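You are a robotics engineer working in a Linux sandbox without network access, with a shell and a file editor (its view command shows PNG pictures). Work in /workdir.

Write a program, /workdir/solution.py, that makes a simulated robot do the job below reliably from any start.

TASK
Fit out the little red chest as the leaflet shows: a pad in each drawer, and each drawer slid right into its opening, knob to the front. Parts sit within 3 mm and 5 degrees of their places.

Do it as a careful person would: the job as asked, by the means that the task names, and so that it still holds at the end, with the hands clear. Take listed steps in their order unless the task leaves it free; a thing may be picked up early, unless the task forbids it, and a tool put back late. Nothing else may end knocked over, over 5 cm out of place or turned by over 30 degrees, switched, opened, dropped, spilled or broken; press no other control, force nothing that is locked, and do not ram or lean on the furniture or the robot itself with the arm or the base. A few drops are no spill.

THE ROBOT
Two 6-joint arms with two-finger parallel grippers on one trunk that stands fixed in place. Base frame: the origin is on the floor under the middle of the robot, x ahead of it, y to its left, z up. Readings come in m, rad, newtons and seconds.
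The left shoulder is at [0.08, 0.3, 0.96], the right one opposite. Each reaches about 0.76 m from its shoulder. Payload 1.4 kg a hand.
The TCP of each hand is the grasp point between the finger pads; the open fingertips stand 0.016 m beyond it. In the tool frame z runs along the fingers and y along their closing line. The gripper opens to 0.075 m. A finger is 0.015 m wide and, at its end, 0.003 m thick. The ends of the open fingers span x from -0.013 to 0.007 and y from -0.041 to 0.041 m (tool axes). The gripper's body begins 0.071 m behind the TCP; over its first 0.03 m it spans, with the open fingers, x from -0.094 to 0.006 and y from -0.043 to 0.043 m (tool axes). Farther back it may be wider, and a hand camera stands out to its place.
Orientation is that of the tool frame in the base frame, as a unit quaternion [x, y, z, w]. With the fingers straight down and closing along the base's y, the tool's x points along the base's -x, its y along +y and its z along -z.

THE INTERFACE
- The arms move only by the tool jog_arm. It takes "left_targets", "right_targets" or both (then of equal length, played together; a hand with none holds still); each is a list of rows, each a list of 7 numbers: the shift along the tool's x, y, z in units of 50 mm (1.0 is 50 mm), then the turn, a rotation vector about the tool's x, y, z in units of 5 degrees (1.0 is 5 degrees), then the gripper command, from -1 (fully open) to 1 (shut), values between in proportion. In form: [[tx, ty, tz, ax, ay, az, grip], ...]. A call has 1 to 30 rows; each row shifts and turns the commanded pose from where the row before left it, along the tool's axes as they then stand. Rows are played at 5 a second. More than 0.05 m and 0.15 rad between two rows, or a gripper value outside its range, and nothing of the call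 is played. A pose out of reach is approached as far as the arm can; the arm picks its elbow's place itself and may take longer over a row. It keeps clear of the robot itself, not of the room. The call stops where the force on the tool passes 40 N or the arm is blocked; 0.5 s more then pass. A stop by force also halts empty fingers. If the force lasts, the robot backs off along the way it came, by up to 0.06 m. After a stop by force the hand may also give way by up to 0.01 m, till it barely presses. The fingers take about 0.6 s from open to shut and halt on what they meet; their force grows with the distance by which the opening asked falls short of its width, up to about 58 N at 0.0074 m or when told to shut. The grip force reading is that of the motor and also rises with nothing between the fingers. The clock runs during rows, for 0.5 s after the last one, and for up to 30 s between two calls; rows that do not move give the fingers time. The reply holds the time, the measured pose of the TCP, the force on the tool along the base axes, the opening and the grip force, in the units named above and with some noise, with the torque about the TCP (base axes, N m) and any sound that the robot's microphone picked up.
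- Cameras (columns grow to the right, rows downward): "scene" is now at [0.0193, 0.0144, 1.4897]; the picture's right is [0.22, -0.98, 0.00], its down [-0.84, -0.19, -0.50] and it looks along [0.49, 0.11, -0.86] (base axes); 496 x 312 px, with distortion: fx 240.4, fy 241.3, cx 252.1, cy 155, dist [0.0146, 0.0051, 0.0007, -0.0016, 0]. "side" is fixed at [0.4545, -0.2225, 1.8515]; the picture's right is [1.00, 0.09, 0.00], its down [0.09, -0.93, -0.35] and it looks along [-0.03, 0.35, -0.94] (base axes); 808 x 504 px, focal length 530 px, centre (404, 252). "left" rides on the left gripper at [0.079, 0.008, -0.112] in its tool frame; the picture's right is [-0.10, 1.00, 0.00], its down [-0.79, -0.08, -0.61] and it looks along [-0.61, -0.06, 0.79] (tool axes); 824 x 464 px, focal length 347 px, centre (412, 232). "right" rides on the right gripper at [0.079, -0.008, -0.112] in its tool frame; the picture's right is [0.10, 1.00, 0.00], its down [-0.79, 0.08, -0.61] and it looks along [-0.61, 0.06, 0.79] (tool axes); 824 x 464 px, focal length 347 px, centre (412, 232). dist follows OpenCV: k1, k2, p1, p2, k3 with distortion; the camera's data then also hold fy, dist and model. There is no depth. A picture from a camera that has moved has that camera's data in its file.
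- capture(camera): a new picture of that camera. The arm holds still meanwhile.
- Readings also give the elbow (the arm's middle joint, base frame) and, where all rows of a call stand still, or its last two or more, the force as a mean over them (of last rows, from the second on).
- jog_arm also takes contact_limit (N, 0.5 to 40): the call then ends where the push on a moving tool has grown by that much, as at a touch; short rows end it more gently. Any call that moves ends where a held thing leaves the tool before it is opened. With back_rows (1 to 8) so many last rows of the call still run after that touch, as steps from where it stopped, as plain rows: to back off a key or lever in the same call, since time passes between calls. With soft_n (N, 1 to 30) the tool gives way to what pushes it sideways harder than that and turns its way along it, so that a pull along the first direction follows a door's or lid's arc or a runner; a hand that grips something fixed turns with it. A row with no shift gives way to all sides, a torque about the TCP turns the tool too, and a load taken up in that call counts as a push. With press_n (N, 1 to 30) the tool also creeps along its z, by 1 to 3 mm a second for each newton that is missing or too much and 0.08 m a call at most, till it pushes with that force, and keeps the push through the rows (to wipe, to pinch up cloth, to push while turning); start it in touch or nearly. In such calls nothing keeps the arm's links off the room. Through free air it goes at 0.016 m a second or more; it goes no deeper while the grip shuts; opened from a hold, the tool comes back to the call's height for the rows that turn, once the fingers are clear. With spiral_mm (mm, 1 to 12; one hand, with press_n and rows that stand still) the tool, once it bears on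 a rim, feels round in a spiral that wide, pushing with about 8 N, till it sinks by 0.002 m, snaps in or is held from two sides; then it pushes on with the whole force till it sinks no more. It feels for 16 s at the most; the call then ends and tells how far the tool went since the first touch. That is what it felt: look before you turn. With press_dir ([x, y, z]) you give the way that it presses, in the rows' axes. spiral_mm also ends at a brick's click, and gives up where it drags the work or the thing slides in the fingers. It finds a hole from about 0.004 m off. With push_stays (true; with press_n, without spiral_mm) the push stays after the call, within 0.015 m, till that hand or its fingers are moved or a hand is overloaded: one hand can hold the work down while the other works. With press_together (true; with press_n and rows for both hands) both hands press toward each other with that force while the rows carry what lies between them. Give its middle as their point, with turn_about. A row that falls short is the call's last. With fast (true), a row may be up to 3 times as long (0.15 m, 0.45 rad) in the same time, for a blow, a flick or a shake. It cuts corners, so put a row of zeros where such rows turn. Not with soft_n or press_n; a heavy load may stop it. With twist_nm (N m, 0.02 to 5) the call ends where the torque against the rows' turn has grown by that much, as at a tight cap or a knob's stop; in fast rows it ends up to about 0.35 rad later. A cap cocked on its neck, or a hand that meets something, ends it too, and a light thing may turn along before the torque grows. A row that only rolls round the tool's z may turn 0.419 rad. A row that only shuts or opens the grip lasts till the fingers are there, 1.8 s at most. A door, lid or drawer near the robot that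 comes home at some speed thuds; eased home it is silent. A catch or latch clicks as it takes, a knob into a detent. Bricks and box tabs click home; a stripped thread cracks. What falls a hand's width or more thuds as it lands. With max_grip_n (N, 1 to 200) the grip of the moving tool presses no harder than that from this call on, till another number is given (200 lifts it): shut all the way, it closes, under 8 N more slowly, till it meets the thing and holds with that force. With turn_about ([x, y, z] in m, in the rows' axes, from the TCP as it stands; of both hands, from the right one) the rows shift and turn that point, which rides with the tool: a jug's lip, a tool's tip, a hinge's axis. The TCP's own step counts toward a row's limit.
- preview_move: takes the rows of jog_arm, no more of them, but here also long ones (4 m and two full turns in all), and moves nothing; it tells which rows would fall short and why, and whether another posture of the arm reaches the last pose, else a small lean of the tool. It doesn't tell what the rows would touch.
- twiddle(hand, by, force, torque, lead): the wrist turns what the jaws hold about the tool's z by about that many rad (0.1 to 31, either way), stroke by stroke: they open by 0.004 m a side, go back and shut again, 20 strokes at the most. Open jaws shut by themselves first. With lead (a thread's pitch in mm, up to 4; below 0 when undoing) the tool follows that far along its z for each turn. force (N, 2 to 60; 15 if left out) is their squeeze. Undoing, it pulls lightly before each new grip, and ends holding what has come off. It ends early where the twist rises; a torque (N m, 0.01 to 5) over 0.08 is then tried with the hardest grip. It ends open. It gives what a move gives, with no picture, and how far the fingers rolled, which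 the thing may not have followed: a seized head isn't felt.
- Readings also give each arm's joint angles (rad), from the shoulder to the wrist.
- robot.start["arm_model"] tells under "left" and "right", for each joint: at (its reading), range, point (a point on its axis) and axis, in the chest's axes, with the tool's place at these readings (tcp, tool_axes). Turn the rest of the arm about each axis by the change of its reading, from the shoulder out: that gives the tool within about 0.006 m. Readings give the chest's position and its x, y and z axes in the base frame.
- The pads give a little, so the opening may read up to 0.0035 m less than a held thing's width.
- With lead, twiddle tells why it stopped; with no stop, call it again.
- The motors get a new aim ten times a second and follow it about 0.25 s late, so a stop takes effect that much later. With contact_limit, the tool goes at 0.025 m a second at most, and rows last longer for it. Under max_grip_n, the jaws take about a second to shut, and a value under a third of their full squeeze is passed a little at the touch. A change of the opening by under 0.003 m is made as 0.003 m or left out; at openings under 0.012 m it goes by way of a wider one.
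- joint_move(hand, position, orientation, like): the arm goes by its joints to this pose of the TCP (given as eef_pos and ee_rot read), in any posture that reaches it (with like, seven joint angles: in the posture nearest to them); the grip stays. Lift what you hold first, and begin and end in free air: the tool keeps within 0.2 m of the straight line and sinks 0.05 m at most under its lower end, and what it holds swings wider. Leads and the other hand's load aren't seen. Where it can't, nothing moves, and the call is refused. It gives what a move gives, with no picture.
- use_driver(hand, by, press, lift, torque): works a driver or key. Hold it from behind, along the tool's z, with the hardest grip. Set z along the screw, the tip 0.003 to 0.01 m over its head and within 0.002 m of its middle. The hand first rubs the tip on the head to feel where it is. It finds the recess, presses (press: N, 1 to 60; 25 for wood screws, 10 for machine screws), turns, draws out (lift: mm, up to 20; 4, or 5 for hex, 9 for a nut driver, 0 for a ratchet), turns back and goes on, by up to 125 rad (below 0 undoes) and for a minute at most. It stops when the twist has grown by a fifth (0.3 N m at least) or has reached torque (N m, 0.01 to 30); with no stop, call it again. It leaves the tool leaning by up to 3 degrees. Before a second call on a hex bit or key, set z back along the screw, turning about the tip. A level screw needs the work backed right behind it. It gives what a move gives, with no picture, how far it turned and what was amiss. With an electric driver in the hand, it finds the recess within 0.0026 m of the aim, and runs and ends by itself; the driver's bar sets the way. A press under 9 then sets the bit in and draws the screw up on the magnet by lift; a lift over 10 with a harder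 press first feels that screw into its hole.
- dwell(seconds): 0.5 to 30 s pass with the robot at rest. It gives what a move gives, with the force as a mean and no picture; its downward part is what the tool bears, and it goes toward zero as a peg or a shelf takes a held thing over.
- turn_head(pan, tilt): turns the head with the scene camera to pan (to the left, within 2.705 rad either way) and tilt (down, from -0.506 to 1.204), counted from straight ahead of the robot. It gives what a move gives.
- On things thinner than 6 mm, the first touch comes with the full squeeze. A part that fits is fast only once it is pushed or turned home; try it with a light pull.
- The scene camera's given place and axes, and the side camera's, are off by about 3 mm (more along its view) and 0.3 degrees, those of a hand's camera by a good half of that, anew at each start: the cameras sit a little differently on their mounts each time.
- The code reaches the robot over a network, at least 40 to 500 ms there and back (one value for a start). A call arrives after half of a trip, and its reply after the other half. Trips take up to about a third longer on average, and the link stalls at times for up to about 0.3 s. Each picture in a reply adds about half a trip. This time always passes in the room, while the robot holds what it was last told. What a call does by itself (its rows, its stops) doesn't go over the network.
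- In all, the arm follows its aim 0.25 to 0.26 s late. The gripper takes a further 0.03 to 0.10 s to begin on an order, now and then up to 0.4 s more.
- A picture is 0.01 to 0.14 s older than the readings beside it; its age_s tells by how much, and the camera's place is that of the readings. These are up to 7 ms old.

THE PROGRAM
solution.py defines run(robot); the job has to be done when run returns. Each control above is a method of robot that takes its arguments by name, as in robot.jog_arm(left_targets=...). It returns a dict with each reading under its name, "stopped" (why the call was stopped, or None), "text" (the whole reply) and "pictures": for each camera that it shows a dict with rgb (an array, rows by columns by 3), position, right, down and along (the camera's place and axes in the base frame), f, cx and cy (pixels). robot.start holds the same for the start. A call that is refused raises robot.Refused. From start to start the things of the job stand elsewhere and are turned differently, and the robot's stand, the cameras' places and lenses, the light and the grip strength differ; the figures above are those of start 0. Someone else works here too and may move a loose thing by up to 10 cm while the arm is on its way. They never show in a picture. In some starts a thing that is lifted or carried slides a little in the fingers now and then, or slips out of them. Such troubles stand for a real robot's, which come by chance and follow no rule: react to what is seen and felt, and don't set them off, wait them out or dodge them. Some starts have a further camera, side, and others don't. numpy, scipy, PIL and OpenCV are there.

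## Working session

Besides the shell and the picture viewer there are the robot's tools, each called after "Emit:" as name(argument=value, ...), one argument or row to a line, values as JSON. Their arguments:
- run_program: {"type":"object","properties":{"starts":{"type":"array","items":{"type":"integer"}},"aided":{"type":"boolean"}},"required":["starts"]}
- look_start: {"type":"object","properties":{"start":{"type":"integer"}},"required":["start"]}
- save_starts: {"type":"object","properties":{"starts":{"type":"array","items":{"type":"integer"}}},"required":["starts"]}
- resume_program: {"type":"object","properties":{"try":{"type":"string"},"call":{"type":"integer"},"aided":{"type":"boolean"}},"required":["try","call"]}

Start 0 reads:
clock: 0.0
left_eef_pos: [0.3065, 0.3047, 1.0163]
left_ee_rot: [0.0, 1.0, 0.003, -0.002]
left_force: [-0.4, 0.7, -0.2]
left_torque: [-0.02, 0.03, 0.06]
left_opening: 0.0749
left_finger_force: 0.0
left_joint angles: [-0.014, 0.08, 0.0, 1.599, 1.466, 1.576, -0.014]
left_elbow: [0.1008, 0.3008, 1.223]
right_eef_pos: [0.3078, -0.3787, 0.9832]
right_ee_rot: [0.002, 1.0, -0.005, -0.004]
right_force: [0.3, 0.0, 0.1]
right_torque: [0.01, 0.02, 0.0]
right_opening: 0.0749
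right_finger_force: 0.1
right_joint angles: [-0.258, 0.119, 0.0, 1.688, 1.34, 1.581, -0.255]
right_elbow: [0.1101, -0.3129, 1.222]
chest position: [-0.0, -0.0001, 0.96]
chest axes: [[1.0, 0.0, 0.0], [0.0, 1.0, 0.0], [0.0, 0.0, 1.0]]
head pan, tilt: [0.216, 1.044]
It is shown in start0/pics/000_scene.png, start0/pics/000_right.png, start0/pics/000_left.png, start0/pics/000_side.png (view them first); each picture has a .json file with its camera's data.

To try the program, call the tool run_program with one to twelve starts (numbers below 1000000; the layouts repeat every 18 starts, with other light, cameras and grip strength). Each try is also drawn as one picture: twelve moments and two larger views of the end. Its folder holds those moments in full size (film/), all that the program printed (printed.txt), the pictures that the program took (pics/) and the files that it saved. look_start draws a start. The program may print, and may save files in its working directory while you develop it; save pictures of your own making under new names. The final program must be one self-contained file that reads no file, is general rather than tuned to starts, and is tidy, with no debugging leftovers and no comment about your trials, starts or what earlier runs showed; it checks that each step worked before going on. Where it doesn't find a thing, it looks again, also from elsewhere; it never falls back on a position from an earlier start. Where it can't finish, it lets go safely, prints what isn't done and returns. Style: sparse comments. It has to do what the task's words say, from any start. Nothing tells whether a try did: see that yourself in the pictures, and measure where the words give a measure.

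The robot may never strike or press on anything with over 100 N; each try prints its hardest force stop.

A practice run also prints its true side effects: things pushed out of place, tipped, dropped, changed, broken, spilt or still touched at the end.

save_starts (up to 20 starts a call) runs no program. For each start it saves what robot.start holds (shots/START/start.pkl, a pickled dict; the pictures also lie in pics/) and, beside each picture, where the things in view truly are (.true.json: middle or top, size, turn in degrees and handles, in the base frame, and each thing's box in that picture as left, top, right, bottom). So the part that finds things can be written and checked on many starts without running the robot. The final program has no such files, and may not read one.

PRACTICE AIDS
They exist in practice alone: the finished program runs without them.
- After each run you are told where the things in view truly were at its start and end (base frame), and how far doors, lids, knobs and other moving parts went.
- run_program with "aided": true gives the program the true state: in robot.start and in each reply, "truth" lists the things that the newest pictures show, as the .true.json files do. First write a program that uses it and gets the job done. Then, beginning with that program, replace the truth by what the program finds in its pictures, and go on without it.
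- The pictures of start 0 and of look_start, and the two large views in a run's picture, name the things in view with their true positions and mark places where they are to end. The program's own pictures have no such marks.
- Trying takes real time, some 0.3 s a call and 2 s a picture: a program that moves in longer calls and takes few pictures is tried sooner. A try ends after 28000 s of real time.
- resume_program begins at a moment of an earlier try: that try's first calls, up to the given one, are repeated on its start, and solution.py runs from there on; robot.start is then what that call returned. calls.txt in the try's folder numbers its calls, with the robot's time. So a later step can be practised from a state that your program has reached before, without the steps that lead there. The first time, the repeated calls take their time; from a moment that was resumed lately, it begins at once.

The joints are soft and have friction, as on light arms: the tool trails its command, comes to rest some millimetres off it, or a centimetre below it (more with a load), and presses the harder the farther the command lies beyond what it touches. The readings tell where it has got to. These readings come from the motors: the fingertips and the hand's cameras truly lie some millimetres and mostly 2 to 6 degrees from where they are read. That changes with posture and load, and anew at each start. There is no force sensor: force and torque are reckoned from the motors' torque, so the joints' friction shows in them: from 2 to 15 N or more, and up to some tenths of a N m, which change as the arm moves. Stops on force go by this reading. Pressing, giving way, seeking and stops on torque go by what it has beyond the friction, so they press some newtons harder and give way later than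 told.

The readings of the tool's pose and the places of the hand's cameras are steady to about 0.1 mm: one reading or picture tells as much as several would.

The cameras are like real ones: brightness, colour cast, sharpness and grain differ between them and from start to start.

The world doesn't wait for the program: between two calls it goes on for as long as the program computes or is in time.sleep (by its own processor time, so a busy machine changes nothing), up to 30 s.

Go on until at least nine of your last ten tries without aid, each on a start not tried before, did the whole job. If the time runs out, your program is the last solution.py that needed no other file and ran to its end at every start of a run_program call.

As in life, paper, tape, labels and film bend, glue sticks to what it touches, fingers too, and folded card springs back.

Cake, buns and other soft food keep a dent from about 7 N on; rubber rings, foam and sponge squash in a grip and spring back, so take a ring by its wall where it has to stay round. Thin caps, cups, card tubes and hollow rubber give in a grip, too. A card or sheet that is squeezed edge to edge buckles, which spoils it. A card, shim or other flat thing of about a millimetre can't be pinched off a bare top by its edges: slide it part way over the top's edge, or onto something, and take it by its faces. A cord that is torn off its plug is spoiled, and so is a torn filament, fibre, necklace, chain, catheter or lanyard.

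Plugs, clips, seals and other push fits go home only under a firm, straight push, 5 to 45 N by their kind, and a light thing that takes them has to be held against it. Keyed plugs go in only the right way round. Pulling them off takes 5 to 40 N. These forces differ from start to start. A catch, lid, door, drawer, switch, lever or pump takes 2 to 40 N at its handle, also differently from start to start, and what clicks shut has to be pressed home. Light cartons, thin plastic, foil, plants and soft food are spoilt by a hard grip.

```bash
cd /workdir; ls -laR . | head -60; cat start0/pics/*.json; nproc; free -g; python3 -c "import cv2, numpy, scipy; print(cv2.__version__, numpy.__version__, scipy.__version__)"
```

```text
.:
total 16
drwxr-xr-x  4 agent agent 4096 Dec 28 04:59 .
drwxr-xr-x 22 root  root  4096 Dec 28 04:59 ..
drwxr-xr-x  2 agent agent 4096 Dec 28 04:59 pics
drwxr-xr-x  3 agent agent 4096 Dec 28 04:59 start0

./pics:
total 8
drwxr-xr-x 2 agent agent 4096 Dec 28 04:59 .
drwxr-xr-x 4 agent agent 4096 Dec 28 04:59 ..

./start0:
total 12
drwxr-xr-x 3 agent agent 4096 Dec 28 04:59 .
drwxr-xr-x 4 agent agent 4096 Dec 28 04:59 ..
drwxr-xr-x 2 agent agent 4096 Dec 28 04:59 pics

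./start0/pics:
total 1960
drwxr-xr-x 2 agent agent   4096 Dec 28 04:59 .
drwxr-xr-x 3 agent agent   4096 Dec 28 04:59 ..
-rw-r--r-- 1 agent agent    198 Jan  1  1970 000_left.json
-rw-r--r-- 1 agent agent 528012 Jan  1  1970 000_left.png
-rw-r--r-- 1 agent agent    200 Jan  1  1970 000_right.json
-rw-r--r-- 1 agent agent 480119 Jan  1  1970 000_right.png
-rw-r--r-- 1 agent agent    274 Jan  1  1970 000_scene.json
-rw-r--r-- 1 agent agent 250727 Jan  1  1970 000_scene.png
-rw-r--r-- 1 agent agent    198 Jan  1  1970 000_side.json
-rw-r--r-- 1 agent agent 715820 Jan  1  1970 000_side.png
{"position": [0.2282, 0.3128, 1.1285], "right": [0.0973, 0.9953, 0.0048], "down": [0.7886, -0.0801, 0.6096], "along": [0.6072, -0.0554, -0.7926], "f": 346.7, "cx": 412.0, "cy": 232.0, "age_s": 0.03}{"position": [0.2295, -0.3851, 1.0961], "right": [-0.0947, 0.9955, -0.0074], "down": [0.7916, 0.0798, 0.6058], "along": [0.6036, 0.0515, -0.7956], "f": 346.7, "cx": 412.0, "cy": 232.0, "age_s": 0.028}{"position": [0.0193, 0.0144, 1.4897], "right": [0.2153, -0.9765, 0.0], "down": [-0.844, -0.1861, -0.503], "along": [0.4912, 0.1083, -0.8643], "f": 240.4, "cx": 252.1, "cy": 155.0, "fy": 241.3, "dist": [0.0146, 0.0051, 0.0007, -0.0016, 0], "model": "radial", "age_s": 0.022}{"position": [0.4545, -0.2225, 1.8515], "right": [0.9957, 0.0926, 0.0], "down": [0.0866, -0.9317, -0.3526], "along": [-0.0326, 0.3511, -0.9358], "f": 529.6, "cx": 404.0, "cy": 252.0, "age_s": 0.092}2
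               total        used        free      shared  buff/cache   available
Mem:               3           0           3           0           0           3
Swap:              0           0           0
4.12.0 2.3.5 1.16.1
```

View /workdir/start0/pics/000_scene.png

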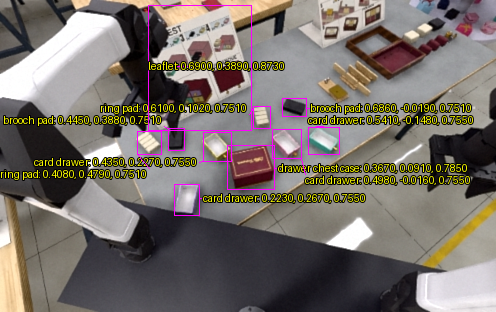

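View /workdir/start0/pics/000_right.png

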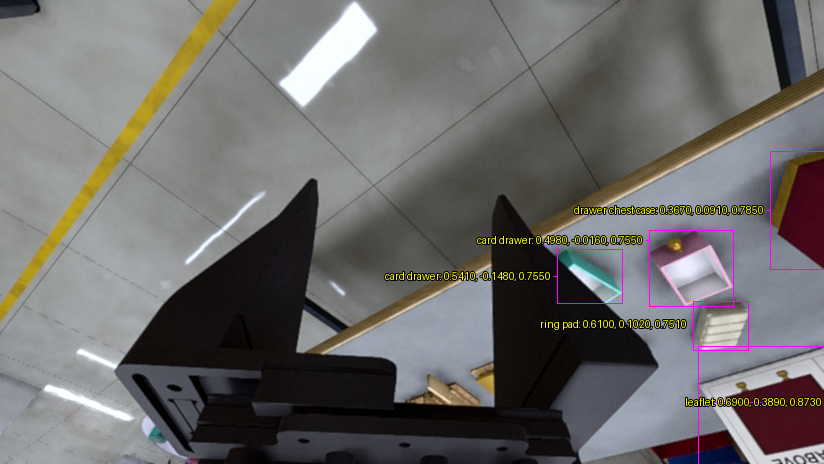

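View /workdir/start0/pics/000_left.png

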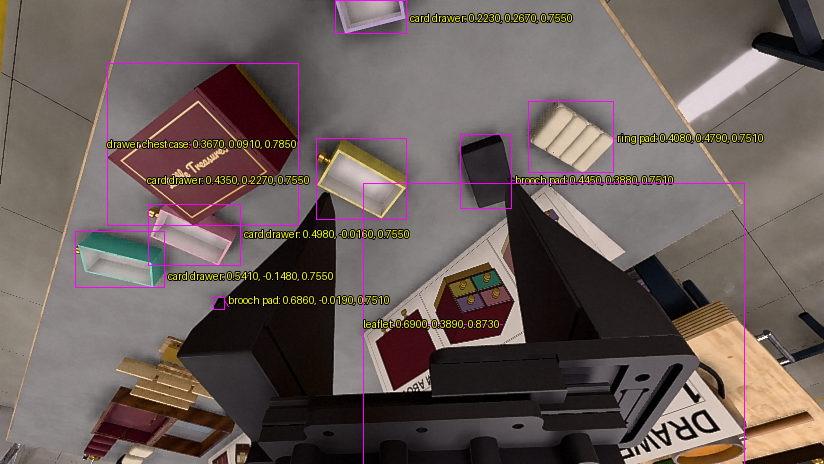

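View /workdir/start0/pics/000_side.png

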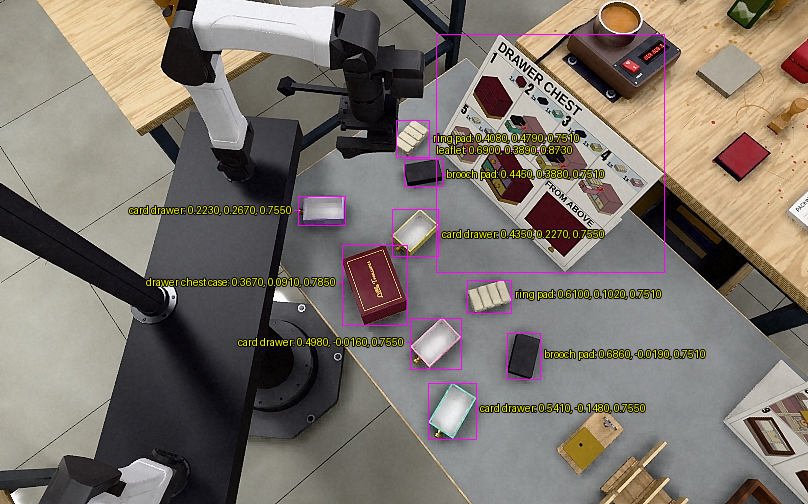

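Emit:
save_starts(
  starts=[0,1,2,3,4,5,6,7,8,9,10,11,12,13,14,15,16,17],
)

```text
shots/0: start.pkl, pics/000_scene.true.json, pics/000_right.true.json, pics/000_left.true.json, pics/000_side.true.json
shots/1: start.pkl, pics/000_scene.true.json, pics/000_right.true.json, pics/000_left.true.json, pics/000_side.true.json
shots/2: start.pkl, pics/000_scene.true.json, pics/000_right.true.json, pics/000_left.true.json, pics/000_side.true.json
shots/3: start.pkl, pics/000_scene.true.json, pics/000_right.true.json, pics/000_left.true.json, pics/000_side.true.json
shots/4: start.pkl, pics/000_scene.true.json, pics/000_right.true.json, pics/000_left.true.json, pics/000_side.true.json
shots/5: start.pkl, pics/000_scene.true.json, pics/000_right.true.json, pics/000_left.true.json, pics/000_side.true.json
shots/6: start.pkl, pics/000_scene.true.json, pics/000_right.true.json, pics/000_left.true.json, pics/000_side.true.json
shots/7: start.pkl, pics/000_scene.true.json, pics/000_right.true.json, pics/000_left.true.json, pics/000_side.true.json
shots/8: start.pkl, pics/000_scene.true.json, pics/000_right.true.json, pics/000_left.true.json, pics/000_side.true.json
shots/9: start.pkl, pics/000_scene.true.json, pics/000_right.true.json, pics/000_left.true.json, pics/000_side.true.json
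shots/10: start.pkl, pics/000_scene.true.json, pics/000_right.true.json, pics/000_left.true.json, pics/000_side.true.json
shots/11: start.pkl, pics/000_scene.true.json, pics/000_right.true.json, pics/000_left.true.json, pics/000_side.true.json
shots/12: start.pkl, pics/000_scene.true.json, pics/000_right.true.json, pics/000_left.true.json, pics/000_side.true.json
shots/13: start.pkl, pics/000_scene.true.json, pics/000_right.true.json, pics/000_left.true.json, pics/000_side.true.json
shots/14: start.pkl, pics/000_scene.true.json, pics/000_right.true.json, pics/000_left.true.json, pics/000_side.true.json
shots/15: start.pkl, pics/000_scene.true.json, pics/000_right.true.json, pics/000_left.true.json, pics/000_side.true.json
shots/16: start.pkl, pics/000_scene.true.json, pics/000_right.true.json, pics/000_left.true.json, pics/000_side.true.json
shots/17: start.pkl, pics/000_scene.true.json, pics/000_right.true.json, pics/000_left.true.json, pics/000_side.true.json
```

```bash
cd /workdir; ls -R shots/0 shots/1; cat shots/0/pics/000_scene.true.json; echo; python3 -c "
import pickle
s=pickle.load(open('shots/0/start.pkl','rb'))
for k,v in s.items():
    if k=='pictures':
        for c,p in v.items(): print(c,{a:(b.shape if a=='rgb' else b) for a,b in p.items()})
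    else: print(k,':',v)
"
```

```text
shots/0:
pics
start.pkl

shots/0/pics:
000_left.json
000_left.png
000_left.true.json
000_right.json
000_right.png
000_right.true.json
000_scene.json
000_scene.png
000_scene.true.json
000_side.json
000_side.png
000_side.true.json

shots/1:
pics
start.pkl

shots/1/pics:
000_left.json
000_left.png
000_left.true.json
000_right.json
000_right.png
000_right.true.json
000_scene.json
000_scene.png
000_scene.true.json
000_side.json
000_side.png
000_side.true.json
{"time_s": 0.0, "things": [{"name": "drawer chest case", "centre": [0.367, 0.091, 0.785], "size": [0.127, 0.094, 0.091], "yaw": 116.0, "tilt": 0, "foot_top_z": [0.74, 0.831], "box": [227, 145, 274, 189]}, {"name": "card drawer", "centre": [0.541, -0.148, 0.755], "size": [0.056, 0.105, 0.03], "yaw": -27.0, "tilt": 0, "foot_top_z": [0.74, 0.77], "box": [308, 127, 339, 154]}, {"name": "brooch pad", "centre": [0.445, 0.388, 0.751], "size": [0.049, 0.083, 0.022], "yaw": -74.0, "tilt": 0, "foot_top_z": [0.74, 0.762], "box": [168, 128, 184, 150]}, {"name": "card drawer", "centre": [0.435, 0.227, 0.755], "size": [0.056, 0.105, 0.03], "yaw": -39.0, "tilt": 0, "foot_top_z": [0.74, 0.77], "box": [203, 132, 231, 161]}, {"name": "brooch pad", "centre": [0.686, -0.019, 0.751], "size": [0.049, 0.083, 0.022], "yaw": -12.0, "tilt": 0, "foot_top_z": [0.74, 0.762], "box": [282, 98, 306, 116]}, {"name": "card drawer", "centre": [0.498, -0.016, 0.755], "size": [0.056, 0.105, 0.03], "yaw": -42.0, "tilt": 0, "foot_top_z": [0.74, 0.77], "box": [272, 129, 301, 158]}, {"name": "ring pad", "centre": [0.408, 0.479, 0.751], "size": [0.049, 0.083, 0.022], "yaw": -34.0, "tilt": 0, "foot_top_z": [0.74, 0.762], "box": [137, 131, 161, 154]}, {"name": "card drawer", "centre": [0.223, 0.267, 0.755], "size": [0.056, 0.105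, 0.03], "yaw": -82.0, "tilt": 0, "foot_top_z": [0.74, 0.77], "box": [174, 184, 199, 215]}, {"name": "ring pad", "centre": [0.61, 0.102, 0.751], "size": [0.049, 0.083, 0.022], "yaw": -67.0, "tilt": 0, "foot_top_z": [0.74, 0.762], "box": [253, 106, 270, 128]}, {"name": "leaflet", "centre": [0.69, 0.389, 0.873], "size": [0.42, 0.193, 0.265], "yaw": -44.0, "tilt": 0, "foot_top_z": [0.74, 1.005], "box": [148, 5, 251, 130]}]}
stopped : None
text : clock: 0.0
left_eef_pos: [0.3065, 0.3047, 1.0163]
left_ee_rot: [0.0, 1.0, 0.003, -0.002]
left_force: [-0.4, 0.7, -0.2]
left_torque: [-0.02, 0.03, 0.06]
left_opening: 0.0749
left_finger_force: 0.0
left_joint angles: [-0.014, 0.08, 0.0, 1.599, 1.466, 1.576, -0.014]
left_elbow: [0.1008, 0.3008, 1.223]
right_eef_pos: [0.3078, -0.3787, 0.9832]
right_ee_rot: [0.002, 1.0, -0.005, -0.004]
right_force: [0.3, 0.0, 0.1]
right_torque: [0.01, 0.02, 0.0]
right_opening: 0.0749
right_finger_force: 0.1
right_joint angles: [-0.258, 0.119, 0.0, 1.688, 1.34, 1.581, -0.255]
right_elbow: [0.1101, -0.3129, 1.222]
chest position: [-0.0, -0.0001, 0.96]
chest axes: [[1.0, 0.0, 0.0], [0.0, 1.0, 0.0], [0.0, 0.0, 1.0]]
head pan, tilt: [0.216, 1.044]
clock : 0.0
left_eef_pos : [0.3065, 0.3047, 1.0163]
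left_ee_rot : [0.0, 1.0, 0.003, -0.002]
left_force : [-0.4, 0.7, -0.2]
left_torque : [-0.02, 0.03, 0.06]
left_opening : 0.0749
left_finger_force : 0.0
left_joint angles : [-0.014, 0.08, 0.0, 1.599, 1.466, 1.576, -0.014]
left_elbow : [0.1008, 0.3008, 1.223]
right_eef_pos : [0.3078, -0.3787, 0.9832]
right_ee_rot : [0.002, 1.0, -0.005, -0.004]
right_force : [0.3, 0.0, 0.1]
right_torque : [0.01, 0.02, 0.0]
right_opening : 0.0749
right_finger_force : 0.1
right_joint angles : [-0.258, 0.119, 0.0, 1.688, 1.34, 1.581, -0.255]
right_elbow : [0.1101, -0.3129, 1.222]
chest position : [-0.0, -0.0001, 0.96]
chest axes : [[1.0, 0.0, 0.0], [0.0, 1.0, 0.0], [0.0, 0.0, 1.0]]
head pan, tilt : [0.216, 1.044]
scene {'position': array([0.0193, 0.0144, 1.4897]), 'right': array([ 0.2153, -0.9765,  0.    ]), 'down': array([-0.844 , -0.1861, -0.503 ]), 'along': array([ 0.4912,  0.1083, -0.8643]), 'f': 240.4, 'cx': 252.1, 'cy': 155.0, 'fy': 241.3, 'dist': array([ 0.0146,  0.0051,  0.0007, -0.0016,  0.    ]), 'model': 'radial', 'age_s': 0.022, 'rgb': (312, 496, 3)}
right {'position': array([ 0.2295, -0.3851,  1.0961]), 'right': array([-0.0947,  0.9955, -0.0074]), 'down': array([0.7916, 0.0798, 0.6058]), 'along': array([ 0.6036,  0.0515, -0.7956]), 'f': 346.7, 'cx': 412.0, 'cy': 232.0, 'age_s': 0.028, 'rgb': (464, 824, 3)}
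left {'position': array([0.2282, 0.3128, 1.1285]), 'right': array([0.0973, 0.9953, 0.0048]), 'down': array([ 0.7886, -0.0801,  0.6096]), 'along': array([ 0.6072, -0.0554, -0.7926]), 'f': 346.7, 'cx': 412.0, 'cy': 232.0, 'age_s': 0.03, 'rgb': (464, 824, 3)}
side {'position': array([ 0.4545, -0.2225,  1.8515]), 'right': array([0.9957, 0.0926, 0.    ]), 'down': array([ 0.0866, -0.9317, -0.3526]), 'along': array([-0.0326,  0.3511, -0.9358]), 'f': 529.6, 'cx': 404.0, 'cy': 252.0, 'age_s': 0.092, 'rgb': (504, 808, 3)}
arm_model : {'left': {'at': [-0.01431, 0.08029, 0.0, 1.5982, 1.46625, 1.57516, -0.01379], 'range': [[-2.58309, 3.01942], [-1.53589, 2.05949], [0.0, 0.0], [0.03491, 3.05433], [-1.53589, 1.53589], [0.03491, 3.10669], [-2.05949, 2.05949]], 'point': [[0.06, 0.3, -0.0409], [0.08, 0.3003, 0.0], [0.08, 0.3003, 0.0], [0.1012, 0.3006, 0.2631], [0.3512, 0.3041, 0.2965], [0.3905, 0.3047, 0.2224], [0.3508, 0.3043, 0.1872]], 'axis': [[0.0, 0.0, -1.0], [-0.0143, 0.9999, 0.0], [0.0, 0.0, 0.0], [-0.0143, 0.9999, 0.0], [-0.0143, 0.9999, 0.0], [0.9999, 0.0143, -0.0031], [0.0031, -0.0044, 1.0]], 'slides': [False, False, False, False, False, False, False], 'tcp': [0.3064, 0.3049, 0.0563], 'tool_axes': [[-1.0, -0.0005, 0.0031], [-0.0005, 1.0, 0.0044], [-0.0031, 0.0044, -1.0]]}, 'right': {'at': [-0.25813, 0.11886, 0.0, 1.68826, 1.33971, 1.58144, -0.25534], 'range': [[-2.58309, 3.01942], [-1.53589, 2.05949], [0.0, 0.0], [0.03491, 3.05433], [-1.53589, 1.53589], [0.03491, 3.10669], [-2.05949, 2.05949]], 'point': [[0.06, -0.3, -0.0409], [0.0793, -0.3051, 0.0], [0.0793, -0.3051, 0.0], [0.1096, -0.3131, 0.2621], [0.3535, -0.3774, 0.2631], [0.3913, -0.3874, 0.1889], [0.3528, -0.3777, 0.1538]], 'axis': [[0.0, 0.0, 1.0], [0.2552, 0.9669, 0.0], [0.0, 0.0, 0.0], [0.2552, 0.9669, 0.0], [0.2552, 0.9669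, 0.0], [-0.9669, 0.2552, 0.0052], [-0.0078, -0.009, -0.9999]], 'slides': [False, False, False, False, False, False, False], 'tcp': [0.3078, -0.3787, 0.0232], 'tool_axes': [[-1.0, 0.0027, 0.0077], [0.0026, 1.0, -0.009], [-0.0078, -0.009, -0.9999]]}}
```

```bash
cd /workdir; mkdir -p dev; cat > dev/summ.py <<'E'
import json,glob,pickle,numpy as np
for s in range(18):
    T={}
    for f in glob.glob(f'shots/{s}/pics/*.true.json'):
        for t in json.load(open(f))['things']:
            T[(t['name'],tuple(t['centre']))]=t
    st=pickle.load(open(f'shots/{s}/start.pkl','rb'))
    print('START',s,list(st['pictures']),st['head pan, tilt'],st['left_eef_pos'],st['right_eef_pos'], st['chest position'])
    for k in sorted(T):
        t=T[k]; print('   ',t['name'],t['centre'],t['size'],t['yaw'],t['tilt'],t['foot_top_z'],{a:b for a,b in t.items() if a not in('name','centre','size','yaw','tilt','foot_top_z','box')})
E
python3 dev/summ.py
```

```text
START 0 ['scene', 'right', 'left', 'side'] [0.216, 1.044] [0.3065, 0.3047, 1.0163] [0.3078, -0.3787, 0.9832] [-0.0, -0.0001, 0.96]
    brooch pad [0.445, 0.388, 0.751] [0.049, 0.083, 0.022] -74.0 0 [0.74, 0.762] {}
    brooch pad [0.686, -0.019, 0.751] [0.049, 0.083, 0.022] -12.0 0 [0.74, 0.762] {}
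    card drawer [0.223, 0.267, 0.755] [0.056, 0.105, 0.03] -82.0 0 [0.74, 0.77] {}
    card drawer [0.435, 0.227, 0.755] [0.056, 0.105, 0.03] -39.0 0 [0.74, 0.77] {}
    card drawer [0.498, -0.016, 0.755] [0.056, 0.105, 0.03] -42.0 0 [0.74, 0.77] {}
    card drawer [0.541, -0.148, 0.755] [0.056, 0.105, 0.03] -27.0 0 [0.74, 0.77] {}
    drawer chest case [0.367, 0.091, 0.785] [0.127, 0.094, 0.091] 116.0 0 [0.74, 0.831] {}
    leaflet [0.69, 0.389, 0.873] [0.42, 0.193, 0.265] -44.0 0 [0.74, 1.005] {}
    ring pad [0.408, 0.479, 0.751] [0.049, 0.083, 0.022] -34.0 0 [0.74, 0.762] {}
    ring pad [0.61, 0.102, 0.751] [0.049, 0.083, 0.022] -67.0 0 [0.74, 0.762] {}
START 1 ['scene', 'right', 'left', 'side'] [0.199, 1.044] [0.3128, 0.24, 0.986] [0.2691, -0.0382, 0.9868] [0.0, -0.0001, 0.9598]
    brooch pad [0.507, 0.246, 0.751] [0.049, 0.083, 0.022] -96.0 0 [0.74, 0.762] {}
    brooch pad [0.559, -0.175, 0.751] [0.049, 0.083, 0.022] 41.0 0 [0.74, 0.762] {}
    card drawer [0.31, 0.368, 0.755] [0.056, 0.105, 0.03] -166.0 0 [0.74, 0.77] {}
    card drawer [0.331, -0.051, 0.755] [0.056, 0.105, 0.03] -59.0 0 [0.74, 0.77] {}
    card drawer [0.352, 0.192, 0.755] [0.056, 0.105, 0.03] 126.0 0 [0.74, 0.77] {}
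    card drawer [0.368, -0.168, 0.755] [0.056, 0.105, 0.03] -98.0 0 [0.74, 0.77] {}
    drawer chest case [0.539, 0.094, 0.785] [0.127, 0.094, 0.091] 110.0 0 [0.74, 0.831] {}
    movement cover [0.435, -0.4, 0.756] [0.062, 0.052, 0.005] 0.0 0 [0.754, 0.759] {}
    ring pad [0.471, -0.027, 0.751] [0.049, 0.083, 0.022] -87.0 0 [0.74, 0.762] {}
    ring pad [0.492, 0.36, 0.751] [0.049, 0.083, 0.022] -67.0 0 [0.74, 0.762] {}
START 2 ['scene', 'right', 'left', 'side'] [-0.044, 1.016] [0.3045, 0.1339, 0.9865] [0.2745, -0.4436, 0.9831] [0.0002, -0.0001, 0.9601]
    brooch pad [0.533, 0.228, 0.751] [0.049, 0.083, 0.022] -82.0 0 [0.74, 0.762] {}
    brooch pad [0.615, -0.275, 0.751] [0.049, 0.083, 0.022] -90.0 0 [0.74, 0.762] {}
    card drawer [0.376, 0.216, 0.755] [0.056, 0.105, 0.03] -92.0 0 [0.74, 0.77] {}
    card drawer [0.389, 0.299, 0.755] [0.056, 0.105, 0.03] 97.0 0 [0.74, 0.77] {}
    card drawer [0.435, -0.107, 0.755] [0.056, 0.105, 0.03] -66.0 0 [0.74, 0.77] {}
    card drawer [0.438, -0.277, 0.755] [0.056, 0.105, 0.03] -83.0 0 [0.74, 0.77] {}
    divider rack [0.505, -0.585, 0.748] [0.125, 0.09, 0.016] -90.0 0 [0.74, 0.756] {}
    drawer chest case [0.528, 0.085, 0.785] [0.127, 0.094, 0.091] -23.0 0 [0.74, 0.831] {}
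    long divider [0.505, -0.54, 0.761] [0.209, 0.005, 0.026] 0.0 0 [0.748, 0.774] {}
    movement cover [0.485, -0.45, 0.756] [0.062, 0.052, 0.005] 0.0 0 [0.754, 0.759] {}
    parts rest [0.51, -0.45, 0.747] [0.13, 0.06, 0.014] 0.0 0 [0.74, 0.754] {}
    ring pad [0.526, 0.332, 0.751] [0.049, 0.083, 0.022] -97.0 0 [0.74, 0.762] {}
    ring pad [0.567, -0.177, 0.751] [0.049, 0.083, 0.022] -88.0 0 [0.74, 0.762] {}
    short divider [0.505, -0.63, 0.761] [0.119, 0.005, 0.026] 0.0 0 [0.748, 0.774] {}
    short divider [0.505, -0.585, 0.761] [0.119, 0.005, 0.026] 0.0 0 [0.748, 0.774] {}
    wing knob [0.555, -0.45, 0.759] [0.031, 0.012, 0.026] -90.0 0 [0.746, 0.771] {}
START 3 ['scene', 'right', 'left', 'side'] [-0.115, 1.077] [0.2711, 0.4489, 0.9833] [0.288, -0.1675, 0.9859] [0.0001, -0.0001, 0.9599]
    brooch pad [0.38, -0.285, 0.751] [0.049, 0.083, 0.022] -1.0 0 [0.74, 0.762] {}
    brooch pad [0.575, -0.03, 0.751] [0.049, 0.083, 0.022] -165.0 0 [0.74, 0.762] {}
    card drawer [0.24, -0.207, 0.755] [0.056, 0.105, 0.03] -139.0 0 [0.74, 0.77] {}
    card drawer [0.309, -0.049, 0.755] [0.056, 0.105, 0.03] -141.0 0 [0.74, 0.77] {}
    card drawer [0.574, 0.116, 0.755] [0.056, 0.105, 0.03] -119.0 0 [0.74, 0.77] {}
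    card drawer [0.599, 0.26, 0.755] [0.056, 0.105, 0.03] -153.0 0 [0.74, 0.77] {}
    drawer chest case [0.41, 0.051, 0.785] [0.127, 0.094, 0.091] 66.0 0 [0.74, 0.831] {}
    leaflet [0.672, -0.27, 0.873] [0.42, 0.193, 0.265] -124.0 0 [0.74, 1.005] {}
    long divider [0.117, -0.456, 0.761] [0.209, 0.005, 0.026] -45.0 0 [0.748, 0.774] {}
    movement cover [0.166, -0.378, 0.756] [0.062, 0.052, 0.005] -45.0 0 [0.754, 0.759] {}
    parts rest [0.184, -0.396, 0.747] [0.13, 0.06, 0.014] -45.0 0 [0.74, 0.754] {}
    ring pad [0.436, -0.122, 0.751] [0.049, 0.083, 0.022] -168.0 0 [0.74, 0.762] {}
    ring pad [0.721, 0.154, 0.751] [0.049, 0.083, 0.022] 88.0 0 [0.74, 0.762] {}
    short divider [0.085, -0.488, 0.761] [0.119, 0.005, 0.026] -45.0 0 [0.748, 0.774] {}
    wing knob [0.216, -0.428, 0.759] [0.031, 0.012, 0.026] -135.0 0 [0.746, 0.771] {}
START 4 ['scene', 'right', 'left', 'side'] [0.021, 1.087] [0.2711, 0.4499, 1.0185] [0.3054, -0.1417, 0.9892] [0.0001, -0.0001, 0.96]
    brooch pad [0.373, -0.305, 0.751] [0.049, 0.083, 0.022] -137.0 0 [0.74, 0.762] {}
    brooch pad [0.648, 0.056, 0.751] [0.049, 0.083, 0.022] -155.0 0 [0.74, 0.762] {}
    card drawer [0.207, -0.177, 0.755] [0.056, 0.105, 0.03] 36.0 0 [0.74, 0.77] {}
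    card drawer [0.315, -0.083, 0.755] [0.056, 0.105, 0.03] -141.0 0 [0.74, 0.77] {}
    card drawer [0.515, 0.17, 0.755] [0.056, 0.105, 0.03] -143.0 0 [0.74, 0.77] {}
    card drawer [0.606, 0.237, 0.755] [0.056, 0.105, 0.03] 35.0 0 [0.74, 0.77] {}
    drawer chest case [0.456, 0.033, 0.785] [0.127, 0.094, 0.091] 66.0 0 [0.74, 0.831] {}
    leaflet [0.708, -0.247, 0.873] [0.42, 0.193, 0.265] -129.0 0 [0.74, 1.005] {}
    long divider [0.117, -0.456, 0.761] [0.209, 0.005, 0.026] -45.0 0 [0.748, 0.774] {}
    movement cover [0.166, -0.378, 0.756] [0.062, 0.052, 0.005] -45.0 0 [0.754, 0.759] {}
    parts rest [0.184, -0.396, 0.747] [0.13, 0.06, 0.014] -45.0 0 [0.74, 0.754] {}
    ring pad [0.395, -0.182, 0.751] [0.049, 0.083, 0.022] -111.0 0 [0.74, 0.762] {}
    ring pad [0.725, 0.182, 0.751] [0.049, 0.083, 0.022] -115.0 0 [0.74, 0.762] {}
    wing knob [0.216, -0.428, 0.759] [0.031, 0.012, 0.026] -135.0 0 [0.746, 0.771] {}
START 5 ['scene', 'right', 'left', 'side'] [-0.475, 1.119] [0.2776, 0.4436, 0.9843] [0.2414, -0.477, 1.0315] [-0.0001, 0.0001, 0.96]
    brooch pad [0.501, -0.309, 0.751] [0.049, 0.083, 0.022] -133.0 0 [0.74, 0.762] {}
    brooch pad [0.629, -0.04, 0.751] [0.049, 0.083, 0.022] -109.0 0 [0.74, 0.762] {}
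    card drawer [0.257, -0.256, 0.755] [0.056, 0.105, 0.03] -39.0 0 [0.74, 0.77] {}
    card drawer [0.307, -0.105, 0.755] [0.056, 0.105, 0.03] -169.0 0 [0.74, 0.77] {}
    card drawer [0.586, 0.133, 0.755] [0.056, 0.105, 0.03] -110.0 0 [0.74, 0.77] {}
    card drawer [0.655, 0.213, 0.755] [0.056, 0.105, 0.03] -152.0 0 [0.74, 0.77] {}
    divider rack [0.085, -0.488, 0.748] [0.125, 0.09, 0.016] -135.0 0 [0.74, 0.756] {}
    drawer chest case [0.436, 0.078, 0.785] [0.127, 0.094, 0.091] 71.0 0 [0.74, 0.831] {}
    long divider [0.117, -0.456, 0.761] [0.209, 0.005, 0.026] -45.0 0 [0.748, 0.774] {}
    movement cover [0.166, -0.378, 0.756] [0.062, 0.052, 0.005] -45.0 0 [0.754, 0.759] {}
    parts rest [0.184, -0.396, 0.747] [0.13, 0.06, 0.014] -45.0 0 [0.74, 0.754] {}
    ring pad [0.521, -0.146, 0.751] [0.049, 0.083, 0.022] -79.0 0 [0.74, 0.762] {}
    ring pad [0.712, 0.014, 0.751] [0.049, 0.083, 0.022] -154.0 0 [0.74, 0.762] {}
    short divider [0.053, -0.52, 0.761] [0.119, 0.005, 0.026] -45.0 0 [0.748, 0.774] {}
    short divider [0.085, -0.488, 0.761] [0.119, 0.005, 0.026] -45.0 0 [0.748, 0.774] {}
    wing knob [0.216, -0.428, 0.759] [0.031, 0.012, 0.026] -135.0 0 [0.746, 0.771] {}
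START 6 ['scene', 'right', 'left', 'side'] [0.349, 0.894] [0.2551, 0.4731, 0.9839] [0.2696, -0.4518, 0.9837] [-0.0001, -0.0, 0.9598]
    brooch pad [0.529, 0.193, 0.751] [0.049, 0.083, 0.022] -77.0 0 [0.74, 0.762] {}
    brooch pad [0.558, -0.289, 0.751] [0.049, 0.083, 0.022] -63.0 0 [0.74, 0.762] {}
    card drawer [0.35, 0.293, 0.755] [0.056, 0.105, 0.03] -107.0 0 [0.74, 0.77] {}
    card drawer [0.402, 0.191, 0.755] [0.056, 0.105, 0.03] -86.0 0 [0.74, 0.77] {}
    card drawer [0.405, -0.243, 0.755] [0.056, 0.105, 0.03] 72.0 0 [0.74, 0.77] {}
    card drawer [0.448, -0.06, 0.755] [0.056, 0.105, 0.03] -101.0 0 [0.74, 0.77] {}
    divider rack [0.505, -0.585, 0.748] [0.125, 0.09, 0.016] -90.0 0 [0.74, 0.756] {}
    drawer chest case [0.536, 0.078, 0.785] [0.127, 0.094, 0.091] 163.0 0 [0.74, 0.831] {}
    long divider [0.505, -0.54, 0.761] [0.209, 0.005, 0.026] 0.0 0 [0.748, 0.774] {}
    movement cover [0.485, -0.45, 0.756] [0.062, 0.052, 0.005] 0.0 0 [0.754, 0.759] {}
    parts rest [0.51, -0.45, 0.747] [0.13, 0.06, 0.014] 0.0 0 [0.74, 0.754] {}
    ring pad [0.572, -0.183, 0.751] [0.049, 0.083, 0.022] -100.0 0 [0.74, 0.762] {}
    ring pad [0.688, 0.296, 0.751] [0.049, 0.083, 0.022] -112.0 0 [0.74, 0.762] {}
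    short divider [0.505, -0.63, 0.761] [0.119, 0.005, 0.026] 0.0 0 [0.748, 0.774] {}
    short divider [0.505, -0.585, 0.761] [0.119, 0.005, 0.026] 0.0 0 [0.748, 0.774] {}
    wing knob [0.555, -0.45, 0.759] [0.031, 0.012, 0.026] -90.0 0 [0.746, 0.771] {}
START 7 ['scene', 'right', 'left', 'side'] [0.08, 1.049] [0.2623, 0.0743, 0.9868] [0.308, -0.1366, 0.9891] [0.0, -0.0001, 0.96]
    brooch pad [0.55, 0.188, 0.751] [0.049, 0.083, 0.022] -90.0 0 [0.74, 0.762] {}
    brooch pad [0.685, -0.311, 0.751] [0.049, 0.083, 0.022] -78.0 0 [0.74, 0.762] {}
    card drawer [0.335, 0.074, 0.755] [0.056, 0.105, 0.03] -62.0 0 [0.74, 0.77] {}
    card drawer [0.337, 0.25, 0.755] [0.056, 0.105, 0.03] -89.0 0 [0.74, 0.77] {}
    card drawer [0.354, -0.179, 0.755] [0.056, 0.105, 0.03] -133.0 0 [0.74, 0.77] {}
    card drawer [0.372, -0.304, 0.755] [0.056, 0.105, 0.03] -91.0 0 [0.74, 0.77] {}
    drawer chest case [0.507, -0.064, 0.785] [0.127, 0.094, 0.091] 93.0 0 [0.74, 0.831] {}
    ring pad [0.516, -0.199, 0.751] [0.049, 0.083, 0.022] 69.0 0 [0.74, 0.762] {}
    ring pad [0.617, 0.277, 0.751] [0.049, 0.083, 0.022] -87.0 0 [0.74, 0.762] {}
START 8 ['scene', 'right', 'left', 'side'] [-0.323, 1.059] [0.2708, 0.0247, 0.9867] [0.3333, -0.3151, 0.9864] [-0.0, 0.0001, 0.9599]
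    brooch pad [0.451, 0.004, 0.751] [0.049, 0.083, 0.022] -58.0 0 [0.74, 0.762] {}
    brooch pad [0.61, -0.415, 0.751] [0.049, 0.083, 0.022] -63.0 0 [0.74, 0.762] {}
    card drawer [0.3, -0.001, 0.755] [0.056, 0.105, 0.03] -117.0 0 [0.74, 0.77] {}
    card drawer [0.301, 0.127, 0.755] [0.056, 0.105, 0.03] -96.0 0 [0.74, 0.77] {}
    card drawer [0.353, -0.294, 0.755] [0.056, 0.105, 0.03] -90.0 0 [0.74, 0.77] {}
    card drawer [0.36, -0.399, 0.755] [0.056, 0.105, 0.03] 64.0 0 [0.74, 0.77] {}
    drawer chest case [0.318, -0.173, 0.785] [0.127, 0.094, 0.091] -4.0 0 [0.74, 0.831] {}
    movement cover [0.435, -0.6, 0.756] [0.062, 0.052, 0.005] 0.0 0 [0.754, 0.759] {}
    parts rest [0.46, -0.6, 0.747] [0.13, 0.06, 0.014] 0.0 0 [0.74, 0.754] {}
    ring pad [0.46, -0.186, 0.751] [0.049, 0.083, 0.022] -131.0 0 [0.74, 0.762] {}
    ring pad [0.577, 0.116, 0.751] [0.049, 0.083, 0.022] -74.0 0 [0.74, 0.762] {}
    wing knob [0.505, -0.6, 0.759] [0.031, 0.012, 0.026] -90.0 0 [0.746, 0.771] {}
START 9 ['scene', 'right', 'left', 'side'] [-0.469, 1.005] [0.2738, 0.0063, 0.9876] [0.2348, -0.3143, 1.0275] [-0.0, -0.0001, 0.96]
    brooch pad [0.52, -0.552, 0.751] [0.049, 0.083, 0.022] -149.0 0 [0.74, 0.762] {}
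    brooch pad [0.564, -0.058, 0.751] [0.049, 0.083, 0.022] -100.0 0 [0.74, 0.762] {}
    card drawer [0.368, -0.107, 0.755] [0.056, 0.105, 0.03] -93.0 0 [0.74, 0.77] {}
    card drawer [0.403, -0.552, 0.755] [0.056, 0.105, 0.03] -77.0 0 [0.74, 0.77] {}
    card drawer [0.415, -0.409, 0.755] [0.056, 0.105, 0.03] -140.0 0 [0.74, 0.77] {}
    card drawer [0.431, 0.013, 0.755] [0.056, 0.105, 0.03] -93.0 0 [0.74, 0.77] {}
    drawer chest case [0.417, -0.238, 0.785] [0.127, 0.094, 0.091] 52.0 0 [0.74, 0.831] {}
    ring pad [0.53, -0.366, 0.751] [0.049, 0.083, 0.022] -99.0 0 [0.74, 0.762] {}
    ring pad [0.658, 0.023, 0.751] [0.049, 0.083, 0.022] -101.0 0 [0.74, 0.762] {}
START 10 ['scene', 'right', 'left', 'side'] [-0.351, 1.101] [0.2687, 0.0523, 0.9865] [0.3187, -0.232, 1.0209] [0.0, 0.0001, 0.96]
    brooch pad [0.482, 0.037, 0.751] [0.049, 0.083, 0.022] -82.0 0 [0.74, 0.762] {}
    brooch pad [0.52, -0.384, 0.751] [0.049, 0.083, 0.022] -78.0 0 [0.74, 0.762] {}
    card drawer [0.22, -0.084, 0.755] [0.056, 0.105, 0.03] -7.0 0 [0.74, 0.77] {}
    card drawer [0.295, -0.412, 0.755] [0.056, 0.105, 0.03] -95.0 0 [0.74, 0.77] {}
    card drawer [0.299, -0.233, 0.755] [0.056, 0.105, 0.03] 132.0 0 [0.74, 0.77] {}
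    card drawer [0.303, 0.068, 0.755] [0.056, 0.105, 0.03] -56.0 0 [0.74, 0.77] {}
    drawer chest case [0.506, -0.088, 0.785] [0.127, 0.094, 0.091] 61.0 0 [0.74, 0.831] {}
    leaflet [0.703, -0.167, 0.873] [0.42, 0.193, 0.265] -91.0 0 [0.74, 1.005] {}
    ring pad [0.463, -0.276, 0.751] [0.049, 0.083, 0.022] -59.0 0 [0.74, 0.762] {}
    ring pad [0.483, 0.153, 0.751] [0.049, 0.083, 0.022] -96.0 0 [0.74, 0.762] {}
START 11 ['scene', 'right', 'left', 'side'] [-0.026, 1.063] [0.2989, 0.1486, 0.9867] [0.3128, -0.1149, 0.9858] [0.0001, -0.0, 0.9602]
    brooch pad [0.535, 0.174, 0.751] [0.049, 0.083, 0.022] -67.0 0 [0.74, 0.762] {}
    brooch pad [0.631, -0.316, 0.751] [0.049, 0.083, 0.022] -56.0 0 [0.74, 0.762] {}
    card drawer [0.305, -0.087, 0.755] [0.056, 0.105, 0.03] -168.0 0 [0.74, 0.77] {}
    card drawer [0.311, 0.115, 0.755] [0.056, 0.105, 0.03] -114.0 0 [0.74, 0.77] {}
    card drawer [0.373, 0.244, 0.755] [0.056, 0.105, 0.03] -55.0 0 [0.74, 0.77] {}
    card drawer [0.4, -0.326, 0.755] [0.056, 0.105, 0.03] -13.0 0 [0.74, 0.77] {}
    drawer chest case [0.52, 0.047, 0.785] [0.127, 0.094, 0.091] -3.0 0 [0.74, 0.831] {}
    ring pad [0.473, -0.126, 0.751] [0.049, 0.083, 0.022] 7.0 0 [0.74, 0.762] {}
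    ring pad [0.536, 0.274, 0.751] [0.049, 0.083, 0.022] -56.0 0 [0.74, 0.762] {}
START 12 ['scene', 'right', 'left', 'side'] [-0.232, 1.056] [0.275, 0.4438, 0.9832] [0.2881, -0.1682, 0.9862] [0.0001, -0.0001, 0.96]
    brooch pad [0.328, -0.222, 0.751] [0.049, 0.083, 0.022] -70.0 0 [0.74, 0.762] {}
    brooch pad [0.629, -0.043, 0.751] [0.049, 0.083, 0.022] 147.0 0 [0.74, 0.762] {}
    card drawer [0.208, -0.135, 0.755] [0.056, 0.105, 0.03] -138.0 0 [0.74, 0.77] {}
    card drawer [0.516, -0.123, 0.755] [0.056, 0.105, 0.03] -141.0 0 [0.74, 0.77] {}
    card drawer [0.524, 0.098, 0.755] [0.056, 0.105, 0.03] -168.0 0 [0.74, 0.77] {}
    card drawer [0.65, 0.219, 0.755] [0.056, 0.105, 0.03] -163.0 0 [0.74, 0.77] {}
    divider rack [0.085, -0.488, 0.748] [0.125, 0.09, 0.016] -135.0 0 [0.74, 0.756] {}
    drawer chest case [0.4, 0.041, 0.785] [0.127, 0.094, 0.091] -53.0 0 [0.74, 0.831] {}
    movement cover [0.166, -0.378, 0.756] [0.062, 0.052, 0.005] -45.0 0 [0.754, 0.759] {}
    parts rest [0.184, -0.396, 0.747] [0.13, 0.06, 0.014] -45.0 0 [0.74, 0.754] {}
    ring pad [0.379, -0.118, 0.751] [0.049, 0.083, 0.022] -149.0 0 [0.74, 0.762] {}
    ring pad [0.742, 0.042, 0.751] [0.049, 0.083, 0.022] -119.0 0 [0.74, 0.762] {}
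    wing knob [0.216, -0.428, 0.759] [0.031, 0.012, 0.026] -135.0 0 [0.746, 0.771] {}
START 13 ['scene', 'right', 'left', 'side'] [0.077, 1.021] [0.2472, 0.4803, 1.0065] [0.3106, -0.1212, 0.9867] [-0.0002, -0.0, 0.9599]
    brooch pad [0.529, 0.199, 0.751] [0.049, 0.083, 0.022] 84.0 0 [0.74, 0.762] {}
    brooch pad [0.578, -0.286, 0.751] [0.049, 0.083, 0.022] -64.0 0 [0.74, 0.762] {}
    card drawer [0.37, 0.176, 0.755] [0.056, 0.105, 0.03] -90.0 0 [0.74, 0.77] {}
    card drawer [0.375, -0.101, 0.755] [0.056, 0.105, 0.03] -142.0 0 [0.74, 0.77] {}
    card drawer [0.403, 0.303, 0.755] [0.056, 0.105, 0.03] 48.0 0 [0.74, 0.77] {}
    card drawer [0.442, -0.248, 0.755] [0.056, 0.105, 0.03] -92.0 0 [0.74, 0.77] {}
    drawer chest case [0.547, 0.065, 0.785] [0.127, 0.094, 0.091] -98.0 0 [0.74, 0.831] {}
    movement cover [0.485, -0.45, 0.756] [0.062, 0.052, 0.005] 0.0 0 [0.754, 0.759] {}
    parts rest [0.51, -0.45, 0.747] [0.13, 0.06, 0.014] 0.0 0 [0.74, 0.754] {}
    ring pad [0.503, -0.094, 0.751] [0.049, 0.083, 0.022] -104.0 0 [0.74, 0.762] {}
    ring pad [0.55, 0.339, 0.751] [0.049, 0.083, 0.022] -70.0 0 [0.74, 0.762] {}
START 14 ['scene', 'right', 'left', 'side'] [-0.126, 1.054] [0.2782, 0.4363, 0.9827] [0.2754, -0.1877, 1.0153] [-0.0, 0.0001, 0.9601]
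    brooch pad [0.446, -0.244, 0.751] [0.049, 0.083, 0.022] -86.0 0 [0.74, 0.762] {}
    brooch pad [0.549, 0.04, 0.751] [0.049, 0.083, 0.022] -115.0 0 [0.74, 0.762] {}
    card drawer [0.332, -0.124, 0.755] [0.056, 0.105, 0.03] -110.0 0 [0.74, 0.77] {}
    card drawer [0.358, 0.024, 0.755] [0.056, 0.105, 0.03] -66.0 0 [0.74, 0.77] {}
    card drawer [0.368, 0.17, 0.755] [0.056, 0.105, 0.03] -43.0 0 [0.74, 0.77] {}
    card drawer [0.389, -0.372, 0.755] [0.056, 0.105, 0.03] -30.0 0 [0.74, 0.77] {}
    drawer chest case [0.515, -0.066, 0.785] [0.127, 0.094, 0.091] -1.0 0 [0.74, 0.831] {}
    ring pad [0.515, 0.14, 0.751] [0.049, 0.083, 0.022] -93.0 0 [0.74, 0.762] {}
    ring pad [0.568, -0.173, 0.751] [0.049, 0.083, 0.022] -80.0 0 [0.74, 0.762] {}
START 15 ['scene', 'right', 'left', 'side'] [0.061, 1.038] [0.2929, 0.162, 1.0132] [0.2749, -0.4501, 0.9847] [-0.0, -0.0, 0.9601]
    brooch pad [0.557, 0.201, 0.751] [0.049, 0.083, 0.022] -79.0 0 [0.74, 0.762] {}
    brooch pad [0.579, -0.234, 0.751] [0.049, 0.083, 0.022] -94.0 0 [0.74, 0.762] {}
    card drawer [0.345, 0.124, 0.755] [0.056, 0.105, 0.03] -125.0 0 [0.74, 0.77] {}
    card drawer [0.352, -0.124, 0.755] [0.056, 0.105, 0.03] -109.0 0 [0.74, 0.77] {}
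    card drawer [0.391, 0.266, 0.755] [0.056, 0.105, 0.03] 176.0 0 [0.74, 0.77] {}
    card drawer [0.445, -0.244, 0.755] [0.056, 0.105, 0.03] -101.0 0 [0.74, 0.77] {}
    divider rack [0.505, -0.585, 0.748] [0.125, 0.09, 0.016] -90.0 0 [0.74, 0.756] {}
    drawer chest case [0.532, 0.065, 0.785] [0.127, 0.094, 0.091] -156.0 0 [0.74, 0.831] {}
    long divider [0.505, -0.54, 0.761] [0.209, 0.005, 0.026] 0.0 0 [0.748, 0.774] {}
    movement cover [0.485, -0.45, 0.756] [0.062, 0.052, 0.005] 0.0 0 [0.754, 0.759] {}
    parts rest [0.51, -0.45, 0.747] [0.13, 0.06, 0.014] 0.0 0 [0.74, 0.754] {}
    ring pad [0.502, -0.153, 0.751] [0.049, 0.083, 0.022] -97.0 0 [0.74, 0.762] {}
    ring pad [0.55, 0.294, 0.751] [0.049, 0.083, 0.022] -69.0 0 [0.74, 0.762] {}
    short divider [0.505, -0.63, 0.761] [0.119, 0.005, 0.026] 0.0 0 [0.748, 0.774] {}
    short divider [0.505, -0.585, 0.761] [0.119, 0.005, 0.026] 0.0 0 [0.748, 0.774] {}
    wing knob [0.555, -0.45, 0.759] [0.031, 0.012, 0.026] -90.0 0 [0.746, 0.771] {}
START 16 ['scene', 'right', 'left', 'side'] [0.059, 1.072] [0.2615, 0.4616, 1.0281] [0.3099, -0.1264, 0.9864] [-0.0, -0.0001, 0.9599]
    brooch pad [0.496, 0.193, 0.751] [0.049, 0.083, 0.022] 93.0 0 [0.74, 0.762] {}
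    brooch pad [0.577, -0.312, 0.751] [0.049, 0.083, 0.022] -81.0 0 [0.74, 0.762] {}
    card drawer [0.285, 0.114, 0.755] [0.056, 0.105, 0.03] -85.0 0 [0.74, 0.77] {}
    card drawer [0.295, -0.104, 0.755] [0.056, 0.105, 0.03] -84.0 0 [0.74, 0.77] {}
    card drawer [0.298, 0.198, 0.755] [0.056, 0.105, 0.03] -83.0 0 [0.74, 0.77] {}
    card drawer [0.393, -0.301, 0.755] [0.056, 0.105, 0.03] -61.0 0 [0.74, 0.77] {}
    drawer chest case [0.543, -0.002, 0.785] [0.127, 0.094, 0.091] -79.0 0 [0.74, 0.831] {}
    ring pad [0.529, -0.144, 0.751] [0.049, 0.083, 0.022] -87.0 0 [0.74, 0.762] {}
    ring pad [0.571, 0.272, 0.751] [0.049, 0.083, 0.022] -85.0 0 [0.74, 0.762] {}
START 17 ['scene', 'right', 'left', 'side'] [-0.483, 1.012] [0.2737, -0.0343, 0.9883] [0.248, -0.3028, 0.9851] [0.0, 0.0, 0.96]
    brooch pad [0.529, -0.177, 0.751] [0.049, 0.083, 0.022] -73.0 0 [0.74, 0.762] {}
    brooch pad [0.557, -0.553, 0.751] [0.049, 0.083, 0.022] -96.0 0 [0.74, 0.762] {}
    card drawer [0.349, -0.419, 0.755] [0.056, 0.105, 0.03] -73.0 0 [0.74, 0.77] {}
    card drawer [0.364, -0.142, 0.755] [0.056, 0.105, 0.03] -88.0 0 [0.74, 0.77] {}
    card drawer [0.383, 0.032, 0.755] [0.056, 0.105, 0.03] -110.0 0 [0.74, 0.77] {}
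    card drawer [0.398, -0.568, 0.755] [0.056, 0.105, 0.03] -85.0 0 [0.74, 0.77] {}
    drawer chest case [0.385, -0.261, 0.785] [0.127, 0.094, 0.091] -80.0 0 [0.74, 0.831] {}
    ring pad [0.549, -0.366, 0.751] [0.049, 0.083, 0.022] -61.0 0 [0.74, 0.762] {}
    ring pad [0.668, -0.026, 0.751] [0.049, 0.083, 0.022] -91.0 0 [0.74, 0.762] {}
```

```bash
cd /workdir; python3 -c "
from PIL import Image
im=Image.open('shots/0/pics/000_side.png').crop((420,20,680,290)).resize((1300,1350),Image.LANCZOS); im.save('dev/a.png')
"
```

```text
(no output)
```

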